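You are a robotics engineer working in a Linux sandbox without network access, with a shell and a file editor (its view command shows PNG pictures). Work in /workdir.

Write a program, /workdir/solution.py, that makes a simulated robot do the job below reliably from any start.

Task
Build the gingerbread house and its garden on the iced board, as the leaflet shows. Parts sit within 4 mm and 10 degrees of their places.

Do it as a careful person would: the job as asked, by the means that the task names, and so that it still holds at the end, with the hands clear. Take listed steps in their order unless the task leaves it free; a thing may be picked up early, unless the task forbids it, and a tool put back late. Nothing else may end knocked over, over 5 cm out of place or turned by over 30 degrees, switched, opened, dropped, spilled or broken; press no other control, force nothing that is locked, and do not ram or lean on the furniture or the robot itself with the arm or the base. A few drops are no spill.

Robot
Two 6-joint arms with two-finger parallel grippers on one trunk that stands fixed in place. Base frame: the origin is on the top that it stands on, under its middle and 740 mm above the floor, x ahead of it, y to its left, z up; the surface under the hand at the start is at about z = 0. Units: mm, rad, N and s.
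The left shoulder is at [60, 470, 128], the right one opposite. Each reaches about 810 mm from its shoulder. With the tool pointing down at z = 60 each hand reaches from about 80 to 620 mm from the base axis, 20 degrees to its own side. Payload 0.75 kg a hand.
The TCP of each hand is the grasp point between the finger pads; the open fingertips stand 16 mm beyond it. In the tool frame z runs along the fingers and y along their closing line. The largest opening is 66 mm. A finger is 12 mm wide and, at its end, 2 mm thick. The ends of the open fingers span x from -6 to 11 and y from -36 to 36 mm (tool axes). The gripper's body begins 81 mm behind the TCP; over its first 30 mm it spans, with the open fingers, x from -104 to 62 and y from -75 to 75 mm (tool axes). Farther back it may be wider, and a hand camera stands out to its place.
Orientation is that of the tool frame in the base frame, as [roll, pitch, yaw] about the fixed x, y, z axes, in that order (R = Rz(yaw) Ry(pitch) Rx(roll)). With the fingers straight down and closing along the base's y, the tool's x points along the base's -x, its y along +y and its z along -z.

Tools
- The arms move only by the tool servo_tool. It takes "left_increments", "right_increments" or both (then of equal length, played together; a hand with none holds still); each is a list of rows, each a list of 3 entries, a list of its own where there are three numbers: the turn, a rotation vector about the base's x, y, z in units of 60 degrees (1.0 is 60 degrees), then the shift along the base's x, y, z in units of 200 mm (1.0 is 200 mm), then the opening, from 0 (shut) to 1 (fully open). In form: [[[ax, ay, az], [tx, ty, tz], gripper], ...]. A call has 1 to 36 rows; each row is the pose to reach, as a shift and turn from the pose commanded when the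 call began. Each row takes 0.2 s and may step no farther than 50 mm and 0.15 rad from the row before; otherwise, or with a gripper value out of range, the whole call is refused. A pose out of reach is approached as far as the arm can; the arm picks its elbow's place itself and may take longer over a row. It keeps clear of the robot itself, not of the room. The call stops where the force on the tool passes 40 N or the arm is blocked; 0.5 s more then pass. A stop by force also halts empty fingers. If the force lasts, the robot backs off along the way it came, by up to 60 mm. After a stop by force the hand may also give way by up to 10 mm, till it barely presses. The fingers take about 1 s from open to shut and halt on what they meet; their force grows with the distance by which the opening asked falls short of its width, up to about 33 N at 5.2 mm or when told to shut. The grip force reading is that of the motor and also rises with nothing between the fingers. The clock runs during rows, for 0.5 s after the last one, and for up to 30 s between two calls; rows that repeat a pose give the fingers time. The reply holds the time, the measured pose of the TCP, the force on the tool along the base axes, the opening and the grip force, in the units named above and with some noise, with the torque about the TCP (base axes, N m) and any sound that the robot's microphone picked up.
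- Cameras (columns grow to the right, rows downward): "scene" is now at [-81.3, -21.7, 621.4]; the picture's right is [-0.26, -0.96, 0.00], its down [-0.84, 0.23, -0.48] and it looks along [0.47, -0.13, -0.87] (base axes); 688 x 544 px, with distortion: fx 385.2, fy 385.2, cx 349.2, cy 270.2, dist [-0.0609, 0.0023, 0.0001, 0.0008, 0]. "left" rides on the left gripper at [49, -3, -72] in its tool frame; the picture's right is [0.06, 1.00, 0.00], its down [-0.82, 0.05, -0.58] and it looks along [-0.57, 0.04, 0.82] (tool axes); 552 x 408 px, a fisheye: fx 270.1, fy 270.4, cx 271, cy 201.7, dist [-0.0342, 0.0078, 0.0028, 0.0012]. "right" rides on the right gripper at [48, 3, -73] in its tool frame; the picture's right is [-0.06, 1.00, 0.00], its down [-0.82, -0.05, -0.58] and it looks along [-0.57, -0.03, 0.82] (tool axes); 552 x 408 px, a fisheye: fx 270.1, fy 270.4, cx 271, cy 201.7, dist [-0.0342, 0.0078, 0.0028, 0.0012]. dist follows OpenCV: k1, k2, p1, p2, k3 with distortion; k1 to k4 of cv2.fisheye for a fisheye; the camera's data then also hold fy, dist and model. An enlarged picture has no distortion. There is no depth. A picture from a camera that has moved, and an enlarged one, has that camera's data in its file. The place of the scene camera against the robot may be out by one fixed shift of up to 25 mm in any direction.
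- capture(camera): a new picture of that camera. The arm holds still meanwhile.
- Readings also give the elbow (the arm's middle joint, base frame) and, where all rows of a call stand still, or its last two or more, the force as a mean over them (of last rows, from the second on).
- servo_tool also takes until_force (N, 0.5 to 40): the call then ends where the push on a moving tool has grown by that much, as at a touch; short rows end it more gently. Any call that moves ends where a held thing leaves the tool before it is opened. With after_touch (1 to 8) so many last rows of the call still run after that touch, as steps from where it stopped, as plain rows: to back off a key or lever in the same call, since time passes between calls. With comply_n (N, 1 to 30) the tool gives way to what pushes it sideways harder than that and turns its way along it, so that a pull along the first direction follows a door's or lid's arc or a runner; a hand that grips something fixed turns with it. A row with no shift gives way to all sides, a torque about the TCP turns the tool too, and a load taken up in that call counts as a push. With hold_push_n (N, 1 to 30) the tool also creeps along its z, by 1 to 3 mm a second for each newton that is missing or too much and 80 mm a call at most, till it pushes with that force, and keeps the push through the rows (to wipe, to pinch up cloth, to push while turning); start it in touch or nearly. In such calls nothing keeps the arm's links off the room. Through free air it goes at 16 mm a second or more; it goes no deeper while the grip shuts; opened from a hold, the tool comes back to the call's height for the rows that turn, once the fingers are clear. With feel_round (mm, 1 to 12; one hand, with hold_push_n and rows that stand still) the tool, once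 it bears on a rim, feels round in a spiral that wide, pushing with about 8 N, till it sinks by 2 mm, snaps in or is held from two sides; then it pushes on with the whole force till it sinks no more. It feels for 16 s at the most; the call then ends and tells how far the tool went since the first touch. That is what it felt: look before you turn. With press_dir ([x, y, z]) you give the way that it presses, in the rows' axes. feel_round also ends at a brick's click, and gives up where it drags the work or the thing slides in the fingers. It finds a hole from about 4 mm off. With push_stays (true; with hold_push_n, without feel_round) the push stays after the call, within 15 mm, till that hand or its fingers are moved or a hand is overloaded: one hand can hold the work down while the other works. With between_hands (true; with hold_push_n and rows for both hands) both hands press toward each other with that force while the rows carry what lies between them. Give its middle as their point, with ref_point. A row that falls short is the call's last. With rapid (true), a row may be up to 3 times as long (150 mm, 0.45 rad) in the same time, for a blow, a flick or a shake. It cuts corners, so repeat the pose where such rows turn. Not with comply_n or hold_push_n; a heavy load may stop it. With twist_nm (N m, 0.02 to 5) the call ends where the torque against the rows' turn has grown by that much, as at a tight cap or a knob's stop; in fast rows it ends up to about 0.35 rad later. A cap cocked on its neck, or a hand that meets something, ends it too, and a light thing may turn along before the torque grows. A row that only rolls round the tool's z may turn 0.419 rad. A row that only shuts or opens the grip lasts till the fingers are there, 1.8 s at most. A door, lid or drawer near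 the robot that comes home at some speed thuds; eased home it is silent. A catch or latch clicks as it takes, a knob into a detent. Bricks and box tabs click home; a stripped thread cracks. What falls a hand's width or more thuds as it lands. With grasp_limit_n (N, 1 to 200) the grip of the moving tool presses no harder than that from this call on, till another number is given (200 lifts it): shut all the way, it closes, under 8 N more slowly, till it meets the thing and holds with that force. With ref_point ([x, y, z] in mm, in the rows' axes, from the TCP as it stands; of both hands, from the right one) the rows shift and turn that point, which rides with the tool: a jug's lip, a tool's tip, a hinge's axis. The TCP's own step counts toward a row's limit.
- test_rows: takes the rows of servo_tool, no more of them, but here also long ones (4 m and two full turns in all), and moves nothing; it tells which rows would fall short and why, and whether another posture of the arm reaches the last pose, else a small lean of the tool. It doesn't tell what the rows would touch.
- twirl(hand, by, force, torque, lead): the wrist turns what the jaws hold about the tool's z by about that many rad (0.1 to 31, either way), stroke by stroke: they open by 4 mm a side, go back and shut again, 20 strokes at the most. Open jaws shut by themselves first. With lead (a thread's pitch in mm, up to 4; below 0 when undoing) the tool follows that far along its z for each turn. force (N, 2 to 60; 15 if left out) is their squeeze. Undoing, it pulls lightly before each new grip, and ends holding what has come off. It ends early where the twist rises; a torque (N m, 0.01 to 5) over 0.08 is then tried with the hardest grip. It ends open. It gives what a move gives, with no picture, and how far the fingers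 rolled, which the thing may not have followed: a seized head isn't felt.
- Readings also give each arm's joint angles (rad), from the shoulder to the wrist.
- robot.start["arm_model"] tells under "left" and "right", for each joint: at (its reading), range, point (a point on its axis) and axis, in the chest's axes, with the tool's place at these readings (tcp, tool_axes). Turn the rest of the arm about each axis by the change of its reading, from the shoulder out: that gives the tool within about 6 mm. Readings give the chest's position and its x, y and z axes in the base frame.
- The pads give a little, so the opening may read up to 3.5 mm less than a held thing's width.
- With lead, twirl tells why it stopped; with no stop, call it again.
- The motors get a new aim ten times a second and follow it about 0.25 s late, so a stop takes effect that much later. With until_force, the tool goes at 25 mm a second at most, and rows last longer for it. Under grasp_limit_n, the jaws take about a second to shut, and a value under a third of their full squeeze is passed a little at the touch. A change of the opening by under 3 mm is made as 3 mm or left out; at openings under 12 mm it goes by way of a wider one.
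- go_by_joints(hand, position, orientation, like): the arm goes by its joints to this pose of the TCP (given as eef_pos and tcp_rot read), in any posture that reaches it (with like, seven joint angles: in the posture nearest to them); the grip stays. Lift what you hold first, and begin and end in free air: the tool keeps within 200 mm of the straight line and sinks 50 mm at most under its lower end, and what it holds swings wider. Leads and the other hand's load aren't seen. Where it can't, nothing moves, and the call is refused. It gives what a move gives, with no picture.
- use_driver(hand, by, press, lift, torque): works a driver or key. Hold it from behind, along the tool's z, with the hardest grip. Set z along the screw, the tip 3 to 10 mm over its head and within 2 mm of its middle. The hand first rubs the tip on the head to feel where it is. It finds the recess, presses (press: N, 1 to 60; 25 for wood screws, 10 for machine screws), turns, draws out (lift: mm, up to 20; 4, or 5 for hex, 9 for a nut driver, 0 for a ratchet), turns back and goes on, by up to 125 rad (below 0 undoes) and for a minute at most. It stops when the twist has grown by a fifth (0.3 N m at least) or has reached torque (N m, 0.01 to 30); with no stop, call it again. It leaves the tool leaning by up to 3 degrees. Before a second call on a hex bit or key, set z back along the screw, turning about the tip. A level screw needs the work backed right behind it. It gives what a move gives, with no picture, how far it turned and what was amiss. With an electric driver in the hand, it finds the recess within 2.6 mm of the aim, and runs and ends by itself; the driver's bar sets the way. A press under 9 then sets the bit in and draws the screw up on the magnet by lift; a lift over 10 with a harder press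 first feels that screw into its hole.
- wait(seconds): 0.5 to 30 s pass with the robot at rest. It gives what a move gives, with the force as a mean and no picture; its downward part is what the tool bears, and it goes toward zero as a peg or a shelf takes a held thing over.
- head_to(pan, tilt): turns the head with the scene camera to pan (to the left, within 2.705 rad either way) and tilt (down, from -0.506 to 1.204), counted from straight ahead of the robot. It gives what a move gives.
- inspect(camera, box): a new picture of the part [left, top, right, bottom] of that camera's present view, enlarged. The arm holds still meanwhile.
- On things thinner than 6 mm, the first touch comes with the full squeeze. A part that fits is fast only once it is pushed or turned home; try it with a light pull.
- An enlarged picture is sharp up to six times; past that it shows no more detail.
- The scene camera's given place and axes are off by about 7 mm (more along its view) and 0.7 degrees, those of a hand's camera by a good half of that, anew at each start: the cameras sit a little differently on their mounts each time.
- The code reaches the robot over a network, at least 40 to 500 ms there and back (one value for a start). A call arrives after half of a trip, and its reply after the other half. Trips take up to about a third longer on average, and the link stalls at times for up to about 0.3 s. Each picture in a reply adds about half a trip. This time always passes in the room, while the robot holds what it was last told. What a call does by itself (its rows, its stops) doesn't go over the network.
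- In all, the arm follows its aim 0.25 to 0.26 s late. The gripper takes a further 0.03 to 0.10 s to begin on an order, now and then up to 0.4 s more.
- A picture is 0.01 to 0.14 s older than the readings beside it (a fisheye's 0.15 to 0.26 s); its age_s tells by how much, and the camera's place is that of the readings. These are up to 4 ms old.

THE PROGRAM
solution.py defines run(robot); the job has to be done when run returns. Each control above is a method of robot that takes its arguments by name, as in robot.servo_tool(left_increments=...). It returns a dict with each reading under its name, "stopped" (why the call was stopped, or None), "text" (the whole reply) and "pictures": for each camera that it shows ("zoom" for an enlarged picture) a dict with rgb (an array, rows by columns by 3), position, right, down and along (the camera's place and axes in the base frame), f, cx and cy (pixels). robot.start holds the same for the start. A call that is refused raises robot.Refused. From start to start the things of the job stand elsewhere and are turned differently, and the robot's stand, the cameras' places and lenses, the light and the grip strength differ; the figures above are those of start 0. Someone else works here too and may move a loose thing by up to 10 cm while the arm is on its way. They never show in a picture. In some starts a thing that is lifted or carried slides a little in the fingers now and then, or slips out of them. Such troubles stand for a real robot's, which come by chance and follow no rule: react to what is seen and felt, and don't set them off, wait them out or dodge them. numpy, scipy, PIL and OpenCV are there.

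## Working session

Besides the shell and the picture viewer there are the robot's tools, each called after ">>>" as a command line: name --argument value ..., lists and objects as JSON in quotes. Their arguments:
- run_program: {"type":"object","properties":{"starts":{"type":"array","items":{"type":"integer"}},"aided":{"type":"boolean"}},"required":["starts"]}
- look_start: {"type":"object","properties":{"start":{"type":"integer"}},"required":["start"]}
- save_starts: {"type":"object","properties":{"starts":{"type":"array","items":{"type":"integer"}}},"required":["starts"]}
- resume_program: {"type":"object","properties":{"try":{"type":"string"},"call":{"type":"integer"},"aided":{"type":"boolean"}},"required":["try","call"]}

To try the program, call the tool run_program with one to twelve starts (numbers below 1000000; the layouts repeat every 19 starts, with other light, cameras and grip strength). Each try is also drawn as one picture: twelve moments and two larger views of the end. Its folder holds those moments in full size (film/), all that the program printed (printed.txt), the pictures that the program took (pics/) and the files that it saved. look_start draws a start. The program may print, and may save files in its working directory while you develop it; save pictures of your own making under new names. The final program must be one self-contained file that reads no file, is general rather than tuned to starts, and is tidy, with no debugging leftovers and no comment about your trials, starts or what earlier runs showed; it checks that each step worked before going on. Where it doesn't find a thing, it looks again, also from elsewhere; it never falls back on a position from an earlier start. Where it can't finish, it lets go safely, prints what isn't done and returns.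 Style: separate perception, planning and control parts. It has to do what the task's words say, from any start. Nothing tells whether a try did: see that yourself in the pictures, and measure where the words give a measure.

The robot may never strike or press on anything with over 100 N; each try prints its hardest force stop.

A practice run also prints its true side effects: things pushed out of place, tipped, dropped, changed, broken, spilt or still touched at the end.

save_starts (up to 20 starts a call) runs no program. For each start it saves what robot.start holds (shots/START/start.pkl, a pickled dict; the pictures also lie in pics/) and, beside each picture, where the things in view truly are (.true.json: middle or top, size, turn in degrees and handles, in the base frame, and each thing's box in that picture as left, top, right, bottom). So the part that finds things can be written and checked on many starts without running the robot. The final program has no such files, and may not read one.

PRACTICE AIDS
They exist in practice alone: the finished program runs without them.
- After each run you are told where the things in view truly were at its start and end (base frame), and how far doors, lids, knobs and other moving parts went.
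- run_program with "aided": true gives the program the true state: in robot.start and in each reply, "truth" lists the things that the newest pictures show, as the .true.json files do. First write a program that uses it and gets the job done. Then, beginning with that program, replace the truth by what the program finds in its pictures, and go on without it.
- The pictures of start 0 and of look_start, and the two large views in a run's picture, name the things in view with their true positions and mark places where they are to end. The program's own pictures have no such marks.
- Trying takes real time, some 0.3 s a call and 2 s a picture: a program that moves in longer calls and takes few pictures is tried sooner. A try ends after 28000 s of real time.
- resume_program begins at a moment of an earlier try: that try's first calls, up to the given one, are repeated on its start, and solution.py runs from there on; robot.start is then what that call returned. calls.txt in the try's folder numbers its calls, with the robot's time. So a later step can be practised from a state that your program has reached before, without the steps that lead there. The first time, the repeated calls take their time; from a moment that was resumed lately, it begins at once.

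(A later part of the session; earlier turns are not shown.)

```bash
cd /workdir; cat src/70_job.py
```

```text
# ======================================================================================================================
# The job
# ======================================================================================================================

def misplacement(part, goal):
    """How far a part is from a goal, as a share of what the task allows."""
    twists = np.array([between(pose, part.world) for pose in goal @ symmetries(part.name)])
    distance = np.linalg.norm(part.centre - apply(goal, part.shape.centre))
    angle = np.linalg.norm(twists[:, 3:5] if is_round(part.name) else twists[:, 3:], axis=1).min()
    return max(distance / 4, angle / (10 * DEG))


class Job:
    TRIES, HOVER = 10, 13.0
    STRAY, SHORT = 44.0, 25.0  # how far from its place the board may be left, and how far short of it a return aims

    def __init__(self, robot):
        self.robot, self.scene, self.seats = robot, Scene(), leaflet_seats()
        self.arms = [Arm(robot, side) for side in ARM_SIDES]
        self.columns = [Thing("mast")] + [Thing("pedestal", shift(*arm.linkage.shoulder[:2])) for arm in self.arms]
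        self.head, self.clutter = None, np.zeros(Heights.SIZE, np.float32)
        self.site, self.advanced = np.zeros(3), 0
        self.tries = dict.fromkeys(["board", *(seat.label for seat in self.seats)], 0)

    # Getting ready

    def wake(self):
        """Bring the arms out of the scene camera's way, find the things, and learn the arms' errors."""
        for arm in self.arms:
            rise = np.linspace(0, max(245 - arm.tool.pose[2, 3], 0), 3)
            with contextlib.suppress(Setback):
                arm.follow([arm.linkage.raised(arm.joints, rise), [arm.home]], BRISK)
            arm.eye = Eye(self.robot, arm.side, arm.hand)
            self.scene.grippers += [arm.hand, *arm.fingers]
        for pan, tilt in ((0, 1.05), (0, 1.15), (-0.3, 1.05), (0.3, 1.05), (0, 0.9)):
            if self.scene.board.lost:
                self.robot.head_to(pan=pan, tilt=tilt)
                self.head = Eye(self.robot, "scene")
                self.scene.search(self.head, [self.scene.board])
        if self.scene.board.lost:
            raise Setback("the board isn't to be seen")
        self.scene.level(self.head)
        self.take_stock()
        for arm in self.arms:
            self.calibrate(arm)

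    def calibrate(self, arm):
        """Learn where the hand's camera sits from the fingers, and the arm's errors from the board."""
        for _ in range(14):
            if len(arm.model.sightings) < 6:
                with contextlib.suppress(Setback):
                    self.travel(arm, self.planner(arm).vantage(arm, self.scene.board.centre))
                    if not arm.eye.settled:
                        self.align_eye(arm)
                    if not self.take_bearings(arm):
                        self.take_stock()
        self.take_stock()
        if len(arm.model.sightings) < 3:
            raise Setback(f"the {arm.side} hand's camera doesn't find the board")

    def take_bearings(self, arm):
        """Let the arm's model learn from a picture of the board. Tells whether the board was seen."""
        arm.rest()
        board, arm.tool.doubt = self.scene.board, spread(15, 4)
        fit = Fit([arm.tool], [(arm.eye.view(board.points), [board])], self.scene.bodies)
        spans = np.array([0, 0, 0, 9, 9, 6]) / (1 + len(arm.model.sightings) / 2)
        seen = verdict(fit.scan(arm.eye.frame.world, spans).refine((20, 12, 8, 5, 3)), [board])
        if seen:
            fit.accept()
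            arm.model.learn(arm.joints, arm.tool.pose, arm.tool.doubt)
        LOG("calibrate", arm.side, seen, fit.departure() / np.repeat([1, DEG], 3), fit=fit)
        arm.correct(np.eye(4))
        return seen

    def align_eye(self, arm):
        arm.eye.frame.doubt = spread(3.5, 0.8)
        for opening in (20, 42, FULL_OPENING):
            arm.open(opening)
            arm.rest()
            ends = box((-15, 15), np.multiply(SIDES, opening / 2 + 18), (-22, 22), BLACK)[0]
            fit = Fit([arm.eye.frame], [(arm.eye.view(apply(arm.tool.pose, ends)), arm.fingers)], arm.fingers)
            if verdict(fit.seek(arm.eye.frame.world, (9, 9, 8, 0, 0, 0)), arm.fingers):
                fit.accept()
                arm.eye.settled = True
            else:
                fit.undo()
            LOG("align", arm.side, fit.departure() / np.repeat([1, DEG], 3), fit=fit)

    # Looking and moving

    def take_stock(self):
        """With the arms out of the way, check the known things, search for lost ones and map what else is about."""
        for arm in sorted(self.arms, key=self.check_cargo) * 3:
            if np.abs(arm.joints - arm.home).max() > 0.05:
                with contextlib.suppress(Setback):
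                    self.travel(arm, arm.home)
            self.check_cargo(arm)
        view = self.head.view()
        self.scene.review(self.head, view)
        self.clutter = Heights.of_clutter(Novelty(view, self.scene.bodies), self.columns)

    def check_cargo(self, arm):
        if arm.cargo and arm.width < 0.4 * arm.grasp.widths:
            self.scene.lose(arm.cargo)
            arm.cargo = None
        return arm.cargo is not None

    def hunt(self, name):
        """Search for the lost parts of a name, standing or fallen: with the scene camera, then with the hands' own."""
        parts, board = [part for part in self.scene.things if part.name == name and part.lost], self.scene.board
        around = apply(board.world, [(0, 160, 0), (-210, 110, 0), (210, 110, 0), (0, -60, 0)])
        self.scene.search(self.head, parts, fallen=True)
        for target in [place for part in parts for place in part.haunts[:1]] + list(around):
            if all(part.lost for part in parts):
                with contextlib.suppress(Setback):
                    eye = self.overlook(target).eye
                    for fallen in (False, True):
                        self.scene.search(eye, parts, fallen)
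                self.take_stock()

    def overlook(self, place):
        """Bring a hand's camera over a place, with the fingers out of its view. Gives the arm."""
        for arm in sorted(self.arms, key=lambda arm: np.linalg.norm(arm.linkage.shoulder - place)):
            if (joints := self.planner(arm).vantage(arm, place, (0.1, 0.3))) is not None:
                arm.opening = FULL_OPENING
                self.travel(arm, joints)
                self.sight(arm, place[None], [])
                return arm
        raise Setback("no hand can look there")

    def study(self, part):
        """Fix the pose of a part that may lie anyhow from two cameras. If they disagree, search again from above."""
        views = [self.head.view(surroundings(part.points, 25))]
        arm = self.overlook(part.centre)
        if not self.triangulate(arm, part, views):
            self.scene.lose(part)
            if self.scene.examine(arm.eye, part, part.haunts[0] + 14 * UP, fallen=True):
                self.triangulate(arm, part, views)
        self.take_stock()

    def triangulate(self, arm, part, views):
        """Fit a part to earlier views and to a new one from a hand. Tells whether they agree on it."""
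        views = [*views, *self.sight(arm, surroundings(part.points, 7), [arm.eye])]
        part.doubt_place(8, 6)
        LOG("shot", self, arm, part, views)
        fit = Fit([part, arm.tool], [(view, [part]) for view in views], self.scene.known)
        fit.seek(shift(*part.centre), (18, 18, 20, 0, 0, 0))
        LOG("study", part.name, fit.departure()[:6] / np.repeat([1, DEG], 3), to_twist(part.pose), fit=fit, part=part)
        agreed = False not in [verdict(fit, [part], view) for view in views]
        if not agreed:
            fit.undo()
        return agreed

    def planner(self, arm=None, without=None, planned=()):
        """A planner among the planned and known things but one; for one arm's moves, the other hand is among them."""
        bodies = [*self.columns, *planned, *(self.scene.bodies if arm else self.scene.known)]
        bodies = [body for body in bodies if body is not without and not (arm and body.rides_on(arm.tool))]
        return Planner(Heights(self.clutter, bodies), self.arms)

    def travel(self, arm, joints, descend=True):
        if joints is None:
            raise Setback("the place is out of reach")
        cargo = apply(arm.cargo.pose, skin(arm.cargo.name)) if arm.cargo else np.zeros((0, 3))
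        planner, opening = self.planner(arm), arm.opening or arm.width
        legs = planner.route(arm, arm.joints, joints, opening, cargo)
        if legs is None and joints is arm.home:
            legs = [planner.column(arm, arm.joints, opening, cargo)[:10], [joints]]
        if legs is None:
            arm.mishaps.append(joints)
            raise Setback("there is no free way")
        arm.follow(legs[:None if descend else 2], STEADY if arm.cargo else BRISK)

    def sight(self, arm, focus, eyes):
        """Pictures of some points, with the tool's pose and doubt as the arm's model gives them."""
        arm.rest()
        arm.correct(np.eye(4))
        arm.tool.doubt = arm.model.doubt(arm.joints) + spread(0.6, 0.15)
        return [eye.view(surroundings(focus, 18)) for eye in eyes]

    def sight_both(self, arm, focus):
        return self.sight(arm, focus, (arm.eye, self.head))

    def sight_board(self, arm, focus):
        """Pictures of some points by the board, from which the poses of the board and the tool are corrected.

        Where too little of the board shows, the parts on it count too.
        """
        board, views = self.scene.board, self.sight_both(arm, focus)
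        members = self.scene.members(board)
        board.doubt_rest(1)
        fit = Fit([board, arm.tool], [(view, [board]) for view in views], self.scene.bodies).refine()
        if not all(verdict(fit, [board], view) for view in views):
            fit.undo()
            fit = Fit([board, arm.tool], [(view, members) for view in views], self.scene.bodies).refine()
        LOG("  board", fit.departure()[:6] / np.repeat([1, DEG], 3), arm=arm, fit=fit)
        if verdict(fit, members) is False:
            fit.undo()
            raise Setback("the board isn't where it was")
        fit.accept()
        return views

    def locate(self, arm, part, views, **search):
        """Correct the poses of a part and of the tool from pictures. Gives the verdict on the part."""
        LOG("shot", self, arm, part, views)
        held = part.parent in [other.tool for other in self.arms]
        if held:
            carry = carry_twist(shift(*-PAD) @ part.pose)
            part.doubt = carry @ spread((1, 0.4, 1), 1 if part.name in BISCUITS else 2) @ carry.T
        else:
            part.doubt_rest(2)
        sights = [(view, [part] + arm.fingers * (view.mount is None)) for view in views]
        fit = Fit([part, arm.tool], sights, self.scene.bodies, size_doubt=0.015 if held else 1e-5)
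        fit.seek(part.parent.pose @ shift(*PAD), (16, 0, 16, 0, 12, 0), **search) if held else fit.refine()
        verdicts = [verdict(fit, [part], view) for view in views]
        seen = any(verdicts) or (False if False in verdicts else None)
        LOG("locate", part.name, seen, fit.departure()[:6] / np.repeat([1, DEG], 3), arm=arm, fit=fit, part=part)
        fit.accept() if seen else fit.undo()
        arm.trust_look()
        return seen

    # Handling a part

    def take(self, arm, part, grasp, way):
        """Grip a part, coming from the side to which the way points."""
        arm.opening = opening = min(grasp.widths + 2 * FINGER_GAP, FULL_OPENING)
        self.travel(arm, arm.joints_for(shift(*way) @ part.world @ grasp.poses))
        if self.locate(arm, part, self.sight(arm, part.points, [arm.eye])) is False:
            arm.mishaps.append(arm.joints)
            if part.showing is None and part.parent is None:
                self.scene.lose(part)
            raise Setback(f"the {part.name} isn't where it was")
        tool = part.world @ grasp.poses
        arm.glide([shift(*way) @ tool, tool], SLOW)
        arm.settle(tool, shift(*PAD), (1.8, 1.3, 1.8))
        if np.linalg.norm(arm.miss(tool, shift(*PAD))[:3]) < 3.5:
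            arm.shut(squeeze(part.name))
        LOG("gripped", part.name, arm.width, grasp.widths, arm.miss(tool, shift(*PAD)) / np.repeat([1, DEG], 3))
        if abs(arm.width - grasp.widths + 0.5) > 2.5 + 0.05 * grasp.widths:
            arm.mishaps.append(arm.joints)
            arm.open(opening)
            arm.glide([shift(*way) @ arm.tool.pose], SLOW)
            raise Setback(f"the fingers missed the {part.name}")
        slide = arm.miss(tool, shift(*PAD)) * (1, 0, 1, 0, 1, 0)
        part.parent, part.pose = arm.tool, inverse(grasp.poses @ shift(*PAD) @ from_twist(slide) @ shift(*-PAD))
        arm.cargo, arm.grasp, arm.displays, part.haunts = part, grasp, 0, []

    def release(self, arm, way):
        """Let go of the cargo and draw back along the way."""
        gap, arm.cargo = loosening(arm.cargo.name), None
        if gap:
            arm.open(arm.width + gap)
            arm.glide([shift(*6 * unit(way)) @ arm.tool.pose], GENTLE)
        arm.open(arm.grasp.widths + 2 * FINGER_GAP)
        arm.glide([shift(*way) @ arm.tool.pose], SLOW)

    def look_at_cargo(self, arm, goal, sight, **search):
        """Find how the cargo sits in the fingers. Tells whether it has slid since the last look."""
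        part, before = arm.cargo, arm.cargo.pose
        if not self.check_cargo(arm):
            raise Setback(f"the {part.name} slipped out")
        views = sight(arm, np.r_[part.points, apply(goal, part.shape.points)])
        arm.tool.doubt = arm.tool.doubt + spread(0.015 * np.linalg.norm((goal - part.world)[:3, 3]), 0)
        if self.locate(arm, part, views, **search) is False:
            raise Setback(f"the {part.name} isn't seen in the fingers")
        return np.abs(between(before, part.pose) / np.repeat([1, DEG], 3)).max() > 3

    def display(self, arm):
        """Show the cargo to the scene camera, in case it has slid far."""
        self.travel(arm, self.planner(arm).display(arm, self.head))
        self.look_at_cargo(arm, arm.cargo.world, self.sight_both, leans=(0, -22, 22, -44, 44),
                           shifts=((0, 0, 0), (0, 0, 18), (-18, 0, 9), (18, 0, 9)), margin=7)
        arm.displays += 1

    def set_down(self, arm, goal, aside, parent):
        """Carry the cargo over its goal, line it up by sight, lower it and let go."""
        part, way, sight = arm.cargo, way_out(goal), self.sight_board if parent else self.sight_both
        place, along, low = Frame(goal), aside @ goal[:3, 0] * goal[:3, 0], release_height(part.name)
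        place.attach(parent)

        def tool(height, offset):
            return shift(*height * way + offset) @ place.world @ inverse(part.pose)

        for look in range(4):
            if look < 2:
                self.travel(arm, arm.joints_for(tool(self.HOVER, aside)), descend=look > 0)
            self.scene.suspect(apply(goal, part.shape.centre), part.shape.radius)
            slid = self.look_at_cargo(arm, place.world, sight, margin=7 + 8 * arm.displays)
            if slid and (part.name in BISCUITS or np.isinf(self.planner(arm).costs(arm, place.world[None], arm.held))):
                raise Setback(f"the {part.name} has slid in the fingers")
            stages = [tool(self.HOVER, along), tool(low + 4, along), tool(low, along / 4)]
            if look > 0 and arm.lower(stages, slack=1.2 + 0.7 * look):
                break
        else:
            arm.mishaps.append(arm.joints)
            raise Setback(f"the {part.name} didn't go home")
        part.parent, part.pose, part.showing = parent, place.pose, np.inf
        self.release(arm, arm.grasp.lifts * way)
        if self.locate(arm, part, sight(arm, part.points)) is False:
            raise Setback(f"the {part.name} didn't stay")
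        LOG("placed", part.name, between(place.world, part.world) / np.repeat([1, DEG], 3))

    def hand_over(self, plan):
        giver, part = plan.arm, plan.arm.cargo
        self.travel(giver, giver.joints_for(plan.goal @ inverse(part.pose)))
        self.look_at_cargo(giver, plan.goal, self.sight_both)
        self.take(plan.taker, part, plan.taking, -60 * (part.world @ plan.taking.poses)[:3, 2])
        self.release(giver, -60 * giver.tool.pose[:3, 2])

    def carry_out(self, part, plan, aside=np.zeros(3)):
        if not plan.arm:
            raise Setback(f"the {part.name} can't be brought there")
        arm, board = plan.arm, self.scene.board
        LOG("plan", part.name, arm.side, plan.kind, plan.cost, to_twist(plan.grasp.poses), plan.grasp.lifts)
        if not arm.cargo:
            part.source = part.world
            self.scene.confirm(self.head, part)
            if part.lost:
                raise Setback(f"the {part.name} has moved")
            way = way_out(part.world)
            self.take(arm, part, plan.grasp, plan.grasp.lifts * way)
            arm.glide([shift(*20 * way) @ arm.tool.pose], SLOW)
        if plan.kind == "hand":
            self.hand_over(plan)
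        else:
            self.set_down(arm, plan.goal, board.pose[:3, :3] @ aside, board if plan.kind == "seat" else None)

    def holds(self, part, planner):
        """The ways in which each arm holds a part or could take it."""
        return {arm: arm.held for arm in self.arms if arm.cargo is part} or planner.holds(part)

    def cargo(self):
        return [arm.cargo for arm in self.arms if arm.cargo]

    def attempt(self, label, action, *arguments):
        """Try an action, after a look at whatever is still in a hand, and take stock."""
        LOG("step", label, job=self)
        try:
            for arm in self.arms:
                if arm.cargo:
                    self.display(arm)
            action(*arguments)
        except Setback as setback:
            print(f"{label}: {setback}")
        self.take_stock()

    def stow(self, part, planned=()):
        """Put a part out of the way: a biscuit back where it came from, and else upright on a free place."""
        holds, planner = self.holds(part, self.planner(without=part)), self.planner(without=part, planned=planned)
        goals = part.source @ symmetries(part.name) if part.name in BISCUITS else planner.free_poses(part.name)
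        plan = planner.direct(holds, goals, "top")
        self.carry_out(part, plan if plan.arm else planner.direct(holds, goals, "top", give=3))

    def lay_down(self, arm):
        """Without a look, lower the cargo onto a free place as it sits in the fingers, or back where it came from."""
        part, planner = arm.cargo, self.planner(arm)
        goals = np.r_[planner.free_poses(part.name, TOOL_DOWN @ part.pose), part.source @ symmetries(part.name)]
        if (plan := planner.direct({arm: arm.held}, goals, "top")).arm:
            self.travel(arm, arm.joints_for(shift(z=30) @ plan.goal @ plan.grasp.poses))
            arm.glide([shift(z=3) @ plan.goal @ plan.grasp.poses], GENTLE, touching=True)
            self.scene.lose(part)
            self.release(arm, 60 * UP)

    # Bringing the board within reach

    def preview(self, pose):
        """The board in a pose, and the parts on it in their order."""
        board = Thing("board", pose)
        return [board] + [Thing(seat.name, seat.pose, board) for seat in self.seats]

    def awkwardness(self, pose):
        """The greatest cost of reaching an empty seat among the parts that come before it, for a pose of the board."""
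        planned, costs = self.preview(pose), [0]
        for index, (seat, part) in enumerate(zip(self.seats, planned[1:]), 1):
            if not self.filler(seat):
                planner = Planner(Heights(self.clutter, self.columns + planned[:index]), self.arms)
                costs.append(planner.direct(dict.fromkeys(self.arms, grasps_of(part.name)),
                                            part.world @ symmetries(part.name)[:2], "seat").cost)
        return max(costs)

    def can_return(self, slide):
        """Whether the board, with all of the parts on it, could be brought near enough to its place after a slide."""
        planned, back = self.preview(slide.end()), Slide(slide.end(), slide.sign * (self.SHORT - slide.length))
        planner = Planner(Heights(self.clutter, self.columns + planned), self.arms)
        return slide.length <= self.STRAY or all(plan.arm for plan in self.pushes(back, planned[1:], planner))

    def advance(self):
        """How far the board has to slide, short of all but loose parts, for all of its seats to be in reach."""
        pose, racks = self.scene.board.pose, [thing for thing in self.scene.known if thing.name in RACK_LOADS]
        obstacles, least, best = Heights(self.clutter, self.columns + racks), self.awkwardness(pose), 0
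        for sign in (1, -1) if least > 2.5 else ():
            for distance in sign * np.arange(20, 181, 20):
                slide = Slide(pose, distance)
                if least < 0.9 or not obstacles.is_bare(slide.front(), 1).all():
                    break
                if (cost := self.awkwardness(slide.end())) < least and self.can_return(slide):
                    least, best = cost, distance
        LOG("advance", least, best)
        return best

    def make_way(self, slide):
        """Clear a part out of the board's way or, with none left there, push the board."""
        ahead = [part for part in self.scene.known
                 if part.name in LOOSE_PARTS and part.parent is None and slide.meets(part.points)]
        if parts := self.cargo() or ahead:
            self.stow(parts[0], self.preview(slide.end()) + [Thing("board", slide.end(60))])
        else:
            self.push_board(slide)

    def brace(self, plan):
        """Set a hand down where a push on the board begins."""
        if not plan.arm:
            raise Setback("the board can't be pushed")
        board, arm, handle, rise = self.scene.board, plan.arm, plan.grasp.poses, shift(z=plan.grasp.lifts)
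        LOG("slide", plan.cost, arm.side, to_twist(handle))
        arm.opening = plan.grasp.widths + 2 * FINGER_GAP
        self.travel(arm, arm.joints_for(rise @ board.pose @ handle))
        self.sight_board(arm, apply(board.pose @ handle, [(-50, -50, 16), (50, 50, 16)]))
        arm.trust_look()
        arm.glide([rise @ board.pose @ handle, board.pose @ handle], SLOW)
        arm.settle(board.pose @ handle, shift(*PAD), (2, 2, 1.5))

    def pushes(self, slide, parts, planner):
        """The hands' plans for a slide of the board with these parts on it."""
        (handles, lead), plans = slide.handles(bare=not parts), []
        load = [Thing(part.name, slide.end() @ part.pose) for part in parts]
        after, end = Planner(Heights(self.clutter, self.columns + load), self.arms), slide.end(lead)
        for sides, grasps in handles.items():
            holds = {arm: grasps._replace(costs=after.costs(arm, end[None], grasps)[0])
                     for arm in self.arms if arm.side in sides}
            plans.append(planner.direct(holds, slide.start[None], "push")._replace(goal=end))
        return plans

    def push_board(self, slide):
        """Slide the board with the fingertips, in one stroke, as each start jolts what is on it."""
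        board = self.scene.board
        plans = self.pushes(slide, self.scene.members(board)[1:], self.planner())
        for plan in plans:
            self.brace(plan)
        start = board.pose
        try:
            glide_together({plan.arm: plan.goal @ plan.grasp.poses for plan in plans}, 2 * GENTLE)
            board.pose = slide.end()
            for plan in plans:
                plan.arm.glide([shift(z=rise) @ board.pose @ plan.grasp.poses for rise in (0, plan.grasp.lifts)], SLOW)
        finally:
            board.showing = np.inf
            self.take_stock()
            self.advanced += ((slide.end() if board.lost else board.pose) - start)[0, 3]

    def bring_board(self):
        """Slide the board within reach, at first and whenever it has been moved."""
        board = self.scene.board
        while not board.lost and np.linalg.norm(board.centre - self.site) > 15 and self.tries["board"] < 2 * self.TRIES:
            if distance := self.advance():
                self.tries["board"] += 1
                self.attempt("board", self.make_way, Slide(board.pose, distance))
            else:
                self.site = board.centre

    # The leaflet's steps

    def goal_of(self, seat):
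        return self.scene.board.world @ seat.pose

    def filler(self, seat, slack=1):
        """The part that sits in a seat, if one does."""
        return next((part for part in self.scene.known if part.name == seat.name and part not in self.cargo()
                     and misplacement(part, self.goal_of(seat)) < slack), None)

    def slack(self, seat):
        """A part has to sit well within its bounds at first. One that is built on or won't sit better is let be."""
        later = self.seats[self.seats.index(seat) + 1:]
        return 1.6 if self.tries[seat.label] >= 4 else 1 if any(self.tries[other.label] for other in later) else 0.7

    def next_seat(self):
        """The first empty seat, or the first for the part in a hand."""
        names = [part.name for part in self.cargo()]
        return next((seat for seat in self.seats
                     if seat.name in (names or [seat.name]) and not self.filler(seat, self.slack(seat))), None)

    def spare_parts(self, seat):
        """The parts that could fill a seat. One that is in a hand or in the seat's way is the only choice."""
        seated = [self.filler(other, 1.6) for other in self.seats if other is not seat]
        parts = [part for part in self.scene.known if part.name == seat.name and part not in seated]
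        place = apply(self.goal_of(seat), SHAPES[seat.name].centre)
        return self.cargo() or [part for part in parts if np.linalg.norm(part.centre - place) < 18] or parts

    def fill(self, seat):
        """Bring a part to a seat, or a stage nearer to it."""
        if self.scene.board.lost:
            raise Setback("the board isn't to be seen")
        if not self.cargo() and any(part.lost and part.name == seat.name for part in self.scene.things):
            self.hunt(seat.name)
        for part in self.spare_parts(seat):
            if part.haunts and part.parent is None:
                self.study(part)
        options = []
        for part in self.spare_parts(seat):
            planner = self.planner(without=part)
            holds = self.holds(part, planner)
            plan = planner.plan(seat.name, holds, self.goal_of(seat))
            options.append((part, planner.rescue(part, holds) if part.haunts and not plan.arm else plan))
        if not options:
            raise Setback(f"no {seat.name} is to be seen")
        part, plan = min(options, key=lambda option: option[1].cost)
        if plan.arm or part not in self.cargo():
            self.carry_out(part, plan, seat.aside)
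        else:
            self.stow(part)

    def build(self):
        """Fill the seats in their order, until all are filled or one has had all of its tries."""
        while (seat := self.next_seat()) and self.tries[seat.label] < self.TRIES:
            self.bring_board()
            self.tries[seat.label] += 1
            self.attempt(seat.label, self.fill, seat)

    def check_work(self):
        """Look closely at all that is on the board."""
        for thing in self.scene.group(self.scene.board):
            thing.showing = np.inf
        self.take_stock()

    def let_go(self):
        """Put down whatever is still in a hand."""
        for part in self.cargo() * 2:
            if part in self.cargo():
                self.attempt(part.name, self.stow, part)
        for arm in self.arms:
            if arm.cargo:
                with contextlib.suppress(Setback):
                    self.lay_down(arm)
                self.take_stock()

    def finish(self):
        self.check_work()
        self.build()
        self.let_go()

    def do(self):
        board = self.scene.board
        self.wake()
        self.build()
        self.finish()
        for _ in range(3):
            if abs(self.advanced) > self.STRAY and not board.lost:
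                back = Slide(board.pose, self.SHORT * np.sign(self.advanced) - self.advanced)
                self.attempt("board", self.push_board, back)
                self.finish()

    def report(self):
        missing = [seat.label for seat in self.seats if not self.filler(seat)]
        missing += ["the board's return to its place"] * bool(abs(self.advanced) > self.STRAY)
        print("Not done: " + ", ".join(missing) if missing else "The house and its garden are built.")


def run(robot):
    job = Job(robot)
    try:
        job.do()
    except Setback as setback:
        print(f"Can't begin: {setback}")
    job.report()
```

```bash
cd /workdir; cat src/40_planning.py
```

```text
# ======================================================================================================================
# Planning: where the parts belong, how they can be held, and how the arms get there
# ======================================================================================================================

Seat = namedtuple("Seat", "label name pose aside")
Grasps = namedtuple("Grasps", "poses widths lifts costs")
Plan = namedtuple("Plan", "cost arm grasp goal kind taker taking", defaults=[None] * 6)

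PAD = np.array([3.0, 0.0, 13.0])
FULL_OPENING, FINGER_GAP = 66.0, 4.7


def leaflet_seats():
    """The parts' places on the board in the leaflet's order. aside leads clear of a neighbour or a hook on the way."""
    layout = board_layout()
    top, house = layout["top"], layout["house"]
    slope, eave, ridge = 40.1 * DEG, (64.2, 0, 50.6), 101.0

    def seat(label, name, x, y, pose=np.eye(4), aside=(0, 0, 0)):
        return Seat(f"{label} {name}".strip(), name, shift(x, y, top) @ pose, np.array(aside))

    def pair(name, x, y, pose=np.eye(4), aside=(0, 0, 0)):
        return [seat(label, name, side * x, y, turn(z=(1 - side) * np.pi / 2) @ pose, np.multiply(aside, (side, 1, 1)))
                for label, side in zip(("left", "right"), SIDES)]

    x, y, pitch = layout["path"]
    return [seat("", "window gable", 0, house + layout["gable"], aside=(0, 5, 0)),
            *pair("wall", layout["wall"], house - 0.8, turn(z=np.pi / 2), (0, -3.6, 0)),
            seat("", "door gable", 0, house - layout["gable"], aside=(0, -8, 0)),
            *pair("roof", 0, house, shift(*eave) @ turn(y=slope) @ shift(x=-41), apply(turn(y=slope), (-4.4, 0, 0))),
            seat("", "chimney", 0, house - 0.8, shift(z=ridge)),
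            *pair("tree", *layout["tree"]),
            seat("", "snowman", *layout["snowman"]), seat("", "man", *layout["man"]),
            *(place for row, colour in enumerate(("red", "yellow", "green"))
              for place in pair(f"{colour} gumdrop", x, y - row * pitch)),
            *pair("fence", *layout["fence"])]


def symmetries(name):
    count = 24 if is_round(name) else 2
    return np.array([turn(z=2 * np.pi * index / count) for index in range(count)])


def squeeze(name):
    """A grip that holds a part without harm: sweets dent, and a roof is held by its sweet."""
    return 11 if name in BISCUITS or name == "chimney" else 6


def release_height(name):
    """How far over its place a part is let go. A roof needs more, or the fingertips would bear on its plate."""
    return 2.2 if name == "roof" else 0.6


def loosening(name):
    """How far the fingers open at first round a part that isn't held by icing, as one of them may drag it along."""
    return {"roof": 3.6, "chimney": 6.3}.get(name)


def way_out(pose):
    """The direction in which the fingers come to a part in this pose and leave it."""
    return pose[:3, 2] if pose[2, 2] > 0.7 else UP


def gripper_cloud():
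    """Points on the gripper, the side to which each moves as it opens, and the clearance that each needs."""
    sections = np.array([(16, -1.8, 8.1, 0, 1.7), (-45, -24.1, 20.1, 6.1, 28.6), (-81, -30, 30, 6.1, 30)])
    points = []
    for z in (16, 12, 7, 1, -6, -14, -23, -33, -45, -57, -69):
        left, right, inner, outer = (np.interp(-z, -sections[:, 0], sizes) for sizes in sections[:, 1:].T)
        corners = [(left, inner), (right, inner), (left, outer), ((left + right) / 2, outer), (right, outer)]
        points += [(x, side * y, z, side) for x, y in corners for side in SIDES]
    for sizes in hand_boxes():
        steps = [np.linspace(*ends, int(np.ptp(ends) / spacing) + 2) for ends, spacing in zip(sizes, (22, 22, 60))]
        points += [(*point, 0) for point in itertools.product(*steps)
                   if point[2] == sizes[2][1] or (point[0] in sizes[0] and point[1] in sizes[1])]
    points = np.array(points, np.float32)
    return points[:, :3], points[:, 3:] * np.float32([0, 0.5, 0]), np.minimum(2 + 0.05 * (16 - points[:, 2]), 10)


CLOUD, CLOUD_SIDES, CLOUD_NEEDS = gripper_cloud()


def gripper_points(tools, openings):
    tools = tools.astype(np.float32)
    points = CLOUD + CLOUD_SIDES * np.float32(openings)[..., None, None]
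    return points @ np.swapaxes(tools[..., :3, :3], -1, -2) + tools[..., None, :3, 3]


def pinch_spots(name):
    """Where a part can be pinched: a frame whose y is the closing line, the width there, and a cost."""
    gable = [(0, 82), (18, 68), (38, 52)]
    faces = {"wall": [(0, 33), (0, 44), (22, 45)], "tree": [(0, 56), (0, 40), (6, 39), (11, 20)], "window gable": gable,
             "man": [(0, 53), (0, 37), (15, 41), (9, 10)], "fence": [(0, 16.5), (8, 23), (24, 23)], "door gable": gable}
    across = turn(z=np.pi / 2)
    spots = [(shift(x, 0, z), THICKNESS, 0.015 * abs(x) + 0.1 * rank)
             for rank, spot in enumerate(faces.get(name, [])) for x, z in {spot, (-spot[0], spot[1])}]
    if name == "fence":
        spots += [(shift(z=21) @ across, 57.0, 1.2)]
    if name == "chimney":
        spots += [(shift(z=28), 23.8, 0), (shift(z=28) @ across, 33.6, 0.1)]
    height, width = {"roof": (9.8, 18), "snowman": (14, 25)}.get(name, (9, 17.8))
    return spots or [(shift(z=height) @ turn(z=yaw), width, 0) for yaw in np.arange(12) * np.pi / 12]


def edge_spots(name):
    """Where a biscuit that lies flat can be taken by two edges: a frame whose y is the closing line, and the width."""
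    spots = {"wall": [(0, 29.8, 90, 59.6), (18, 29.8, 90, 59.6)], "fence": [(0, 10, 0, 57.8), (8, 18.4, 90, 36.9)],
             "tree": [(0, 34.3, 0, 39.4), (0, 6.5, 0, 24)], "man": [(0, 41, 0, 49), (0, 57, 0, 23)],
             "door gable": [(0, 77, 90, 53.5), (31.5, 24, 0, 36.8)], "window gable": [(64.5, 46.7, 90, 15.5)]}
    return [(shift(x, 0, z) @ turn(y=angle * DEG) @ turn(z=np.pi / 2), width)
            for offset, z, angle, width in spots.get(name, []) for x in {offset, -offset}]


def tools_at(spot, tilts):
    return [spot @ turn(y=tilt * DEG) @ TOOL_DOWN @ turn(z=flip) @ shift(*-PAD)
            for tilt in tilts for flip in (0, np.pi)]


def pinches(name):
    """The grasps of a part that stands, with the fingertips clear of the icing at its foot."""
    tilts = range(-84, 85, 12) if is_round(name) or name == "roof" else range(-120, 121, 10)
    lifts = np.arange(30, 150, 5)
    for spot, width, cost in pinch_spots(name):
        for pose in tools_at(spot, tilts):
            if name not in BISCUITS:
                lowest = 6.8 if name == "roof" else 6.2
                pose = shift(z=max(lowest - gripper_points(pose, width)[:10, 2].min(), 0)) @ pose
            shut = gripper_points(pose, 0)[:80] + lifts[:, None, None] * UP
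            is_clear = SHAPES[name].clearance(shut.reshape(-1, 3)).reshape(len(lifts), -1).min(1) > 5
            yield pose, width, lifts[is_clear.argmax()], cost


def edge_grips(name):
    """The grasps of a biscuit that lies flat, with the fingertips just clear of what it lies on."""
    for spot, width in edge_spots(name):
        for pose in tools_at(spot, (-110, -90, -70, 70, 90, 110)):
            way = np.sign(pose[1, 2])
            yield shift(y=way * (1.9 - (way * gripper_points(pose, width)[:10, 1]).max())) @ pose, width, 30, 3


@functools.cache
def grasps_of(name):
    """The tool's poses in a part's axes at which the open gripper is clear of the part."""
    found = [(pose, width, *rest) for pose, width, *rest in (*pinches(name), *edge_grips(name))
             if (SHAPES[name].clearance(gripper_points(pose, width + 2 * FINGER_GAP)) > 0.5 * CLOUD_NEEDS).all()]
    return Grasps(*map(np.array, zip(*found)))


class Slide:
    """A slide of the board along the side that points most nearly ahead: from the robot or, below 0, towards it.

    way is the frame in the board's axes whose y is the slide's direction; across and along are half sizes in it.
    """

    def __init__(self, start, distance):
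        self.start, self.length, self.sign = start, abs(distance), np.sign(distance)
        self.way = turn(z=-(round(yaw_of(start) / (np.pi / 2)) + self.sign) * np.pi / 2)
        self.across, self.along = np.abs(self.way[:2, :2]) @ SHAPES["board"].high[:2]

    def end(self, beyond=0):
        """The board's pose after the slide, or this much farther on."""
        return self.start @ shift(*(self.length + beyond) * self.way[:3, 1])

    def front(self):
        """Points on the board's leading edge after the slide."""
        return apply(self.end() @ self.way, [(x, self.along, 0) for x in np.linspace(-self.across, self.across, 45)])

    def meets(self, points):
        """Whether any of the points is in the board's way or close ahead of its end."""
        across, along, _ = apply(inverse(self.start @ self.way), points).T
        return ((np.abs(across) < self.across + 8) & (along > 0) & (along < self.along + self.length + 45)).any()

    def handles(self, bare):
        """For each push: the hands that may give it and their poses on the board. Also the way to go before they touch.

        On a bare board one hand stands open inside the leading gable's icing. Else one stands behind each rear corner.
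        """
        house, top = board_layout()["house"] * self.way[1, 1], board_layout()["top"]
        if bare and abs(house) > 1:
            places, opening, lead = {("left", "right"): (0, house + 22, top + 3)}, 50, 5
            ways = itertools.product(range(-40, 11, 5), [0], (-90, 90))
        else:
            left, rear = self.sign * (22 - self.across), -self.along - 19
            places, opening, lead = {("left",): (left, rear, 5), ("right",): (-left, rear, 5)}, 4, 16
            ways = itertools.product((0, 10, 20), range(-30, 31, 10), range(0, 360, 15))
        poses = np.array([turn(pitch * DEG, roll * DEG) @ turn(z=yaw * DEG) @ TOOL_DOWN @ shift(-3, 0, -16)
                          for pitch, roll, yaw in ways])
        same = np.ones(len(poses))
        return {sides: Grasps(self.way @ shift(*place) @ poses, (opening - 2 * FINGER_GAP) * same, 30 * same, 0 * same)
                for sides, place in places.items()}, lead


@functools.cache
def skin(name):
    """Points all over a part, some 8 mm apart."""
    shape = SHAPES[name]
    axes = [np.linspace(low, high, int((high - low) / 8) + 2) for low, high in zip(shape.low, shape.high)]
    points = np.stack(np.meshgrid(*axes), -1).reshape(-1, 3)
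    return points[shape.clearance(points) < 4]


def some(grasps, chosen):
    return Grasps(*(values[chosen] for values in grasps))


def cheapest(grasps, most=None):
    """The possible ones of the grasps, by rising cost."""
    return some(grasps, np.argsort(grasps.costs)[:np.isfinite(grasps.costs).sum()][:most])


class Heights:
    """The height of what stands at each cell of the work area, and the greatest heights within growing radii."""

    CELL, RADII, FAR = 1.5, np.array([1, 2, 3, 4, 6, 8, 11, 14]), 21.0
    SIZE = (np.ptp(WORK_AREA, axis=0) / CELL).astype(int)
    PLACES = WORK_AREA[0] + CELL * (np.moveaxis(np.indices(SIZE), 0, -1) + 0.5)

    def __init__(self, clutter, bodies):
        top = clutter.copy()
        for body in bodies:
            low, high = self.cells(body.points.min(0)), self.cells(body.points.max(0)) + 1
            window = slice(low[0], high[0]), slice(low[1], high[1])
            eye = np.r_[body.centre[:2], 1e5]
            rays = unit(np.c_[self.PLACES[window].reshape(-1, 2) - eye[:2], np.full(top[window].size, -eye[2])])
            depths = body.shape.cast(apply(inverse(body.world), eye), rays @ body.world[:3, :3], False)[0]
            top[window] = np.maximum(top[window], (eye[2] + depths * rays[:, 2]).reshape(top[window].shape))
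        discs = (cv2.getStructuringElement(cv2.MORPH_ELLIPSE, (2 * radius + 1,) * 2) for radius in self.RADII)
        self.levels = np.stack([cv2.dilate(top, disc) for disc in discs], -1)
        self.gaps = np.float32([-np.inf, *self.CELL * self.RADII[:-1]])

    @classmethod
    def of_clutter(cls, novelty, columns):
        """The heights of unknown things. Whatever seems very tall is a leaflet, which leans back from its foot."""
        heights = novelty.clutter(cls.PLACES.reshape(-1, 2)).reshape(cls.SIZE)
        for column in columns:
            heights[np.linalg.norm(cls.PLACES - column.centre[:2], axis=2) < column.shape.high[0] + 25] = 0
        tall = ~widen(~widen(heights > 200, 14), 14)
        heights[widen(tall, 14) & (heights > 15)] = 15
        return np.where(tall, 45 + 2.1 * cls.CELL * tall.cumsum(0), heights).astype(np.float32)

    def cells(self, points):
        return np.clip((points[..., :2] - WORK_AREA[0]) / self.CELL, 0, self.SIZE - 1).astype(int)

    def is_bare(self, points, level):
        """Whether nothing stands within the radius of that level of the points."""
        cells = self.cells(points)
        return self.levels[cells[..., 0], cells[..., 1], level] < 1

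    def clearance(self, points):
        cells = self.cells(points)
        above = points[..., 2:] - self.levels[cells[..., 0], cells[..., 1]]
        return np.minimum(np.maximum(above, self.gaps).min(-1), self.FAR)


class Planner:
    """Chooses grasps, goals and paths among the things of one height map. A cost of inf means that it can't be done."""

    DETOUR, BRUSH, CROSSING = 2.0, 8.0, 20.0

    def __init__(self, heights, arms):
        self.heights, self.arms = heights, arms

    def clearances(self, arm, joints, openings, cargo=np.zeros((0, 3))):
        """The clearances of the gripper's points, and the least of those of the forearm and of what is carried."""
        _, elbow, wrist, tool = arm.linkage.links(joints + arm.model.bend(joints))
        tool = arm.model.foot @ tool
        forearm = apply(arm.model.foot, np.linspace(wrist, elbow, 12, axis=-2)[..., :9, :]) - 32 * UP
        cargo = cargo @ np.swapaxes(tool[..., :3, :3], -1, -2) + tool[..., None, :3, 3]
        return (self.heights.clearance(gripper_points(tool, openings)),
                self.heights.clearance(np.concatenate([forearm, cargo], -2)).min(-1))

    def leeway(self, arm, joints, openings, give=0):
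        """The clearance of gripper and forearm as a multiple of what they need, up to 2."""
        hand, forearm = self.clearances(arm, joints, openings)
        return np.minimum(np.minimum(((hand + give) / CLOUD_NEEDS).min(-1), forearm / 10), 2)

    def column(self, arm, joints, opening, cargo):
        """Joint angles from a posture straight up, with a step aside at first if things are near."""
        asides = pixel_grid(*[np.arange(-8, 9, 4)] * 2).reshape(-1, 2)
        columns = np.array([arm.linkage.raised(joints, np.arange(20.0, 261, 20), aside) for aside in asides])
        hand, rest = self.clearances(arm, columns, opening, cargo)
        margins = np.minimum((hand - CLOUD_NEEDS).min(-1), rest - 2).clip(-5, 5).sum(1)
        return np.r_[joints[None], columns[(margins - 0.3 * np.linalg.norm(asides, axis=1)).argmax()]]

    def route(self, arm, start, goal, opening, cargo):
        """The legs of a way between two sets of joint angles: up, across and down. None if there is no such way."""
        def clearance(joints):
            hand, rest = self.clearances(arm, joints, opening, cargo)
            return np.minimum(hand.min(-1), rest)

        ends = []
        for end in (start, goal):
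            column = self.column(arm, end, opening, cargo)
            leeway = self.leeway(arm, column, opening)
            is_free = leeway >= 0.7 * np.clip(leeway[0], 0, 1)
            is_free[0] |= end is start
            ends.append(column[is_free.cumprod(dtype=bool)])
        best, needed = (8, None), self.CROSSING
        for up, down in sorted(itertools.product(*(range(len(column)) for column in ends)), key=sum):
            steps = int(np.abs(ends[0][up] - ends[1][down]).max() / 0.025) + 2
            across = np.linspace(ends[0][up], ends[1][down], steps)
            if clearance(across[::4]).min() > best[0] and (least := clearance(across).min()) > best[0]:
                best = least, [ends[0][:up + 1], across[-1:], ends[1][down::-1]]
            if best[0] >= needed:
                break
        return best[1]

    def costs(self, arm, poses, grasps, give=0):
        """For each pose of a part and each grasp, the cost of holding it there and of coming and going."""
        tools = poses[:, None] @ grasps.poses
        lifted = tools.copy()
        lifted[..., :3, 3] += np.reshape([way_out(pose) for pose in poses], (-1, 1, 3)) * grasps.lifts[:, None]
        joints, lifted = arm.model.joints(tools), arm.model.joints(lifted)
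        room = np.minimum(arm.linkage.room(joints), arm.linkage.room(lifted))
        tilts = np.arccos(np.clip(-tools[..., 2, 2], -1, 1))
        costs = np.full(room.shape, np.inf)
        reached = np.argwhere((room > 0.02) & (tilts < 80 * DEG) & (np.abs(joints - lifted).max(-1) < 0.6))
        for first in range(0, len(reached), 1000):
            chosen = tuple(reached[first:first + 1000].T)
            leeway = self.leeway(arm, joints[chosen], grasps.widths[chosen[1]] + 2 * FINGER_GAP, give)
            costs[chosen] = np.where(leeway > 0.7, (2 - leeway) ** 2, np.inf)
        return costs + 0.5 * tilts ** 2 + np.maximum(1 - room / 0.15, 0) ** 2 + arm.aversion(joints)

    def vantage(self, arm, target, tilts=(0.2, 0.6)):
        """The joint angles from which the hand's camera sees the target and the arm's model has the most to learn."""
        sight, tools = inverse(arm.tool.world) @ arm.eye.frame.world, []
        for tilt, heading, yaw, distance in itertools.product(tilts, range(6), np.arange(12) / 2, (270, 340)):
            attitude = turn(z=heading) @ turn(y=tilt) @ turn(z=yaw) @ TOOL_DOWN @ turn(*to_twist(sight)[3:])
            tools.append(shift(*target) @ attitude @ shift(z=-distance) @ inverse(sight))
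        tools, best = np.array(tools), (-np.inf, None)
        joints = arm.model.joints(tools[tools[:, 2, 3] > (150 if arm.model.sightings else 195)])
        joints = joints[arm.linkage.room(joints) > 0.12]
        for posture in joints[self.leeway(arm, joints, FULL_OPENING) >= 2]:
            gain = np.linalg.slogdet(arm.model.doubt(posture))[1] if arm.model.sightings else 0
            best = max(best, (gain - 0.4 * np.abs(posture - arm.joints).max(), posture), key=lambda entry: entry[0])
        return best[1]

    def display(self, arm, eye):
        """The joint angles with which the cargo is shown to a camera, as nearly as can be along the closing line."""
        poses = self.meeting_poses(arm.cargo.name)
        tools = poses @ inverse(arm.cargo.pose)
        sight = np.einsum("ni,nij->nj", unit(tools[:, :3, 3] - eye.frame.world[:3, 3]), tools[:, :3, :3])
        costs = self.costs(arm, poses, arm.held)[:, 0] + 3 * (np.maximum(sight[:, 2], 0.5) - np.abs(sight[:, 1]))
        return arm.model.joints(tools[costs.argmin()]) if np.isfinite(costs.min()) else arm.home

    def holds(self, part):
        """For each arm, the grasps with the cost of taking the part by them. At need a fingertip may brush a thing."""
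        grasps, pose = grasps_of(part.name), part.world[None]
        return {arm: grasps._replace(costs=grasps.costs + np.minimum(
            self.costs(arm, pose, grasps)[0], self.costs(arm, pose, grasps, give=3.5)[0] + self.BRUSH))
            for arm in self.arms}

    def direct(self, holds, goals, kind, give=0):
        """The cheapest way to carry a part straight to one of the goals."""
        best = Plan(np.inf)
        for arm, grasps in holds.items():
            grasps = cheapest(grasps)
            totals = grasps.costs + self.costs(arm, goals, grasps, give)
            if totals.min(initial=np.inf) < best.cost:
                pose, grasp = np.unravel_index(totals.argmin(), totals.shape)
                best = Plan(totals.min(), arm, some(grasps, grasp), goals[pose], kind)
        return best

    def plan(self, name, holds, goal):
        """The cheapest way to the goal: straight there, or by way of the top or the other hand, twice if need be."""
        goals, grasps = goal @ symmetries(name), grasps_of(name)
        best = self.direct(holds, goals, "seat")
        if best.cost < self.DETOUR + 0.5:
            return best
        takings = {arm: grasps._replace(costs=grasps.costs + self.costs(arm, goals[:2], grasps).min(0))
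                   for arm in self.arms}
        best = min(best, *self.detours(name, holds, takings), key=lambda plan: plan.cost)
        if best.arm or name not in BISCUITS:
            return best
        for arm, last in zip(self.arms[::-1], [cheapest(options, 30) for options in takings.values()]):
            onward = (crowding(last, grasps).T + last.costs).min(1, initial=np.inf)
            takings[arm] = grasps._replace(costs=grasps.costs + onward + self.DETOUR)
        return min(self.detours(name, holds, takings), key=lambda plan: plan.cost)

    def rescue(self, part, holds):
        """The way to bring a fallen part, as it lies, to a place where there is more room round it."""
        plan = self.direct(holds, self.free_poses(part.name, shift(*-part.world[:3, 3]) @ part.world), "top")
        return plan._replace(cost=plan.cost + 3 * self.BRUSH)

    def detours(self, name, holds, takings):
        """For each pair of arms, the cheapest change of grasp: in the air for a biscuit, and else on the top."""
        in_air = name in BISCUITS
        poses, plans = self.meeting_poses(name) if in_air else self.free_poses(name), [Plan(np.inf)]
        for arm, taker in itertools.product(holds, takings):
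            first, second = cheapest(holds[arm], 100), cheapest(takings[taker], 100)
            if len(poses) and len(first.poses) and len(second.poses) and not (in_air and arm is taker):
                totals = ((first.costs + self.costs(arm, poses, first))[:, :, None] + self.DETOUR
                          + (second.costs + self.costs(taker, poses, second))[:, None])
                totals += crowding(first, second) if in_air else 0
                pose, grasp, taking = np.unravel_index(totals.argmin(), totals.shape)
                plans.append(Plan(totals.min(), arm, some(first, grasp), poses[pose], "hand" if in_air else "top",
                                  taker, some(second, taking)))
        return plans

    @staticmethod
    def meeting_poses(name):
        return np.array([shift(x, y, 220) @ turn(z=yaw) @ turn(x=lean) @ shift(*-SHAPES[name].centre)
                         for x, y in ((300, 0), (370, 0)) for yaw in np.arange(12) * np.pi / 6
                         for lean in (0, -0.8, 0.8)])

    def free_poses(self, name, attitude=np.eye(4)):
        """Poses in which a part would rest well clear of other things, between the arms."""
        places = pixel_grid(np.arange(110, 520, 30), np.arange(-390, 391, 30)).reshape(-1, 2)
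        disc = pixel_grid(*[np.linspace(-1, 1, 9)] * 2).reshape(-1, 2)
        disc = (SHAPES[name].radius - 3) * disc[np.linalg.norm(disc, axis=1) <= 1]
        places = places[self.heights.is_bare(places[:, None] + disc, -2).all(1)]
        places = places[np.argsort(np.linalg.norm((places - (240, 0)) * (0.6, 1), axis=1))[:24]]
        return np.array([shift(*place) @ turn(z=yaw) @ grounded(name, attitude)
                         for place in places for yaw in np.arange(12) * np.pi / 6]).reshape(-1, 4, 4)


def crowding(grasps, takings):
    """For each pair of grasps on one part, the cost of the two grippers' nearness."""
    costs = np.zeros((len(grasps.poses), len(takings.poses)))
    points = gripper_points(takings.poses, takings.widths + 2 * FINGER_GAP)
    for row, (pose, width) in enumerate(zip(grasps.poses, grasps.widths)):
        local = apply(inverse(pose), points).reshape(-1, 3)
        gaps = [SHAPES["hand"].clearance(local)] + [
            SHAPES[f"finger {side}"].clearance(local - (0, side * width / 2, 0)) for side in SIDES]
        leeway = (np.min(gaps, axis=0).reshape(points.shape[:2]) / (CLOUD_NEEDS + 3)).min(1)
        costs[row] = np.where(leeway > 1, np.maximum(2 - leeway, 0) ** 2, np.inf)
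    return costs
```

```bash
cd /workdir; cat runs/044_start169/printed.txt; grep -n "plan\|step" runs/044_start169/log.txt | cut -c1-200 | tail -50; cat dev/rp.py
```

```text
window gable: the window gable has slid in the fingers
window gable: there is no free way
window gable: there is no free way
window gable: there is no free way
window gable: there is no free way
window gable: there is no free way
window gable: there is no free way
window gable: there is no free way
window gable: there is no free way
window gable: the window gable can't be brought there
window gable: the window gable can't be brought there
Not done: window gable, left wall, right wall, door gable, left roof, right roof, chimney, left tree, right tree, snowman, man, left red gumdrop, right red gumdrop, left yellow gumdrop, right yellow gumdrop, left green gumdrop, right green gumdrop, left fence, right fence
real 1261 s, robot calls 959 s, cpu 192 s
39: 291 c81 step window gable
40: 291 c81 plan window gable left seat 0.27 [ 3.9 -0.  94.8 -3.  -0.   0.8] 35
50: 363 c96 step window gable
53: 407 c100 plan window gable left hand 3.10 [  3.4  -0.2 107.1  -3.    0.    0.7] 35
57: 447 c106 step window gable
60: 475 c110 plan window gable left hand 3.10 [  3.2  -0.2 109.4  -3.1   0.    0.6] 35
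64: 517 c116 step window gable
67: 546 c120 plan window gable left hand 3.39 [  3.1  -0.1 109.5  -3.1   0.    0.6] 35
71: 590 c126 step window gable
74: 620 c130 plan window gable left hand 3.43 [  3.   -0.1 109.5  -3.1   0.    0.6] 35
78: 661 c136 step window gable
81: 700 c140 plan window gable left hand 3.80 [  2.8  -0.2 114.   -3.1   0.    0.6] 35
85: 744 c146 step window gable
88: 776 c150 plan window gable left hand 3.85 [  3.1  -0.3 116.9  -3.1   0.    0.6] 35
92: 821 c156 step window gable
95: 851 c160 plan window gable left hand 3.90 [  3.   -0.4 116.9  -3.1   0.    0.6] 35
99: 897 c166 step window gable
102: 928 c170 plan window gable left hand 3.90 [  3.   -0.5 116.9  -3.1   0.    0.6] 35
106: 972 c176 step window gable
109:1010 c180 plan window gable left hand 4.07 [  2.8  -0.6 116.9  -3.    0.    0.6] 35
119:1109 c197 step window gable
123:1178 c203 step window gable
"""replay locate on saved shots: python dev/rp.py mode run[:n,n] ..."""
import sys, glob, os, types, pickle
src=''.join(open(f).read() for f in sorted(glob.glob('/workdir/src/[0-9]*.py')))+open('/workdir/dev/devlog.py').read()
M=types.ModuleType('solution'); sys.modules['solution']=M; M.DEV={}
exec(compile(src,'solution','exec'),M.__dict__); globals().update({k:v for k,v in M.__dict__.items() if not k.startswith('__') and k!='print'})
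last={}
def LOG(tag,*a,fit=None,**k):
    last[tag.strip()]=(a,fit)
M.LOG=LOG
class R: truth=[]
M._S['robot']=R
def load(f):
    job,arm,part,views,truth=M._U(open(f,'rb')).load(); R.truth=truth; M._S['job']=job
    return job,arm,part,views
def shots(specs):
    for s in specs:
        run,_,ns=s.partition(':')
        for d in sorted(glob.glob('/workdir/runs/'+run)):
            for f in ([f'{d}/shots/{int(n):03d}.pkl' for n in ns.split(',')] if ns else sorted(glob.glob(d+'/shots/*.pkl'))):
                yield os.path.basename(d).replace('start','')+':'+f[-7:-4],f
def mont(ims,sc=0.75):
    ims=[cv2.resize(im,None,fx=sc,fy=sc,interpolation=cv2.INTER_AREA) for im in ims]; rows=[[]]
    for im in ims:
        if sum(i.shape[1] for i in rows[-1])+im.shape[1]>1560 and rows[-1]: rows.append([])
        rows[-1].append(im)
    rows=[np.hstack(r) for r in rows]; W=max(r.shape[1] for r in rows)
    cv2.imwrite('/workdir/v/a.png',np.vstack([np.pad(r,((0,0),(0,W-r.shape[1]),(0,0))) for r in rows]))
def pic(fit,name):
    im=np.hstack([M._draw(fit,v) for v,_ in fit.sights]); cv2.putText(im,name,(4,22),0,.8,(0,255,255),2); return im
U=np.repeat([1,DEG],3)
if __name__=='__main__':
    mode=sys.argv[1]; ims=[]; shares=[]
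    for name,f in shots(sys.argv[2:]):
        job,arm,part,views=load(f); held=part.parent in [a.tool for a in job.arms]; p0=part.pose.copy()
        seen=job.locate(arm,part,views); fit=last['locate'][1]
        sup=[fit.support(part,v) for v in views]; dep=last['locate'][0][2]
        shares.append([m/max(s,1) if s>=20 else np.nan for m,s in sup]+[np.nan]*(2-len(sup)))
        odd=seen is not True or np.abs(dep[:3]).max()>2.2 or np.nanmin(shares[-1])<0.65
        if mode!='odd' or odd: print(name,part.name,'held' if held else 'rest',seen,dep,last.pop('seek',[['']])[0][0],' '.join('%d/%d'%s for s in sup),M._true(part))
        if mode=='pic': ims.append(pic(fit,name))
    print('n',len(shares),'quantiles',np.nanpercentile(shares,[2,10,50],axis=0).T.round(2).tolist())
    if ims: mont(ims)
```

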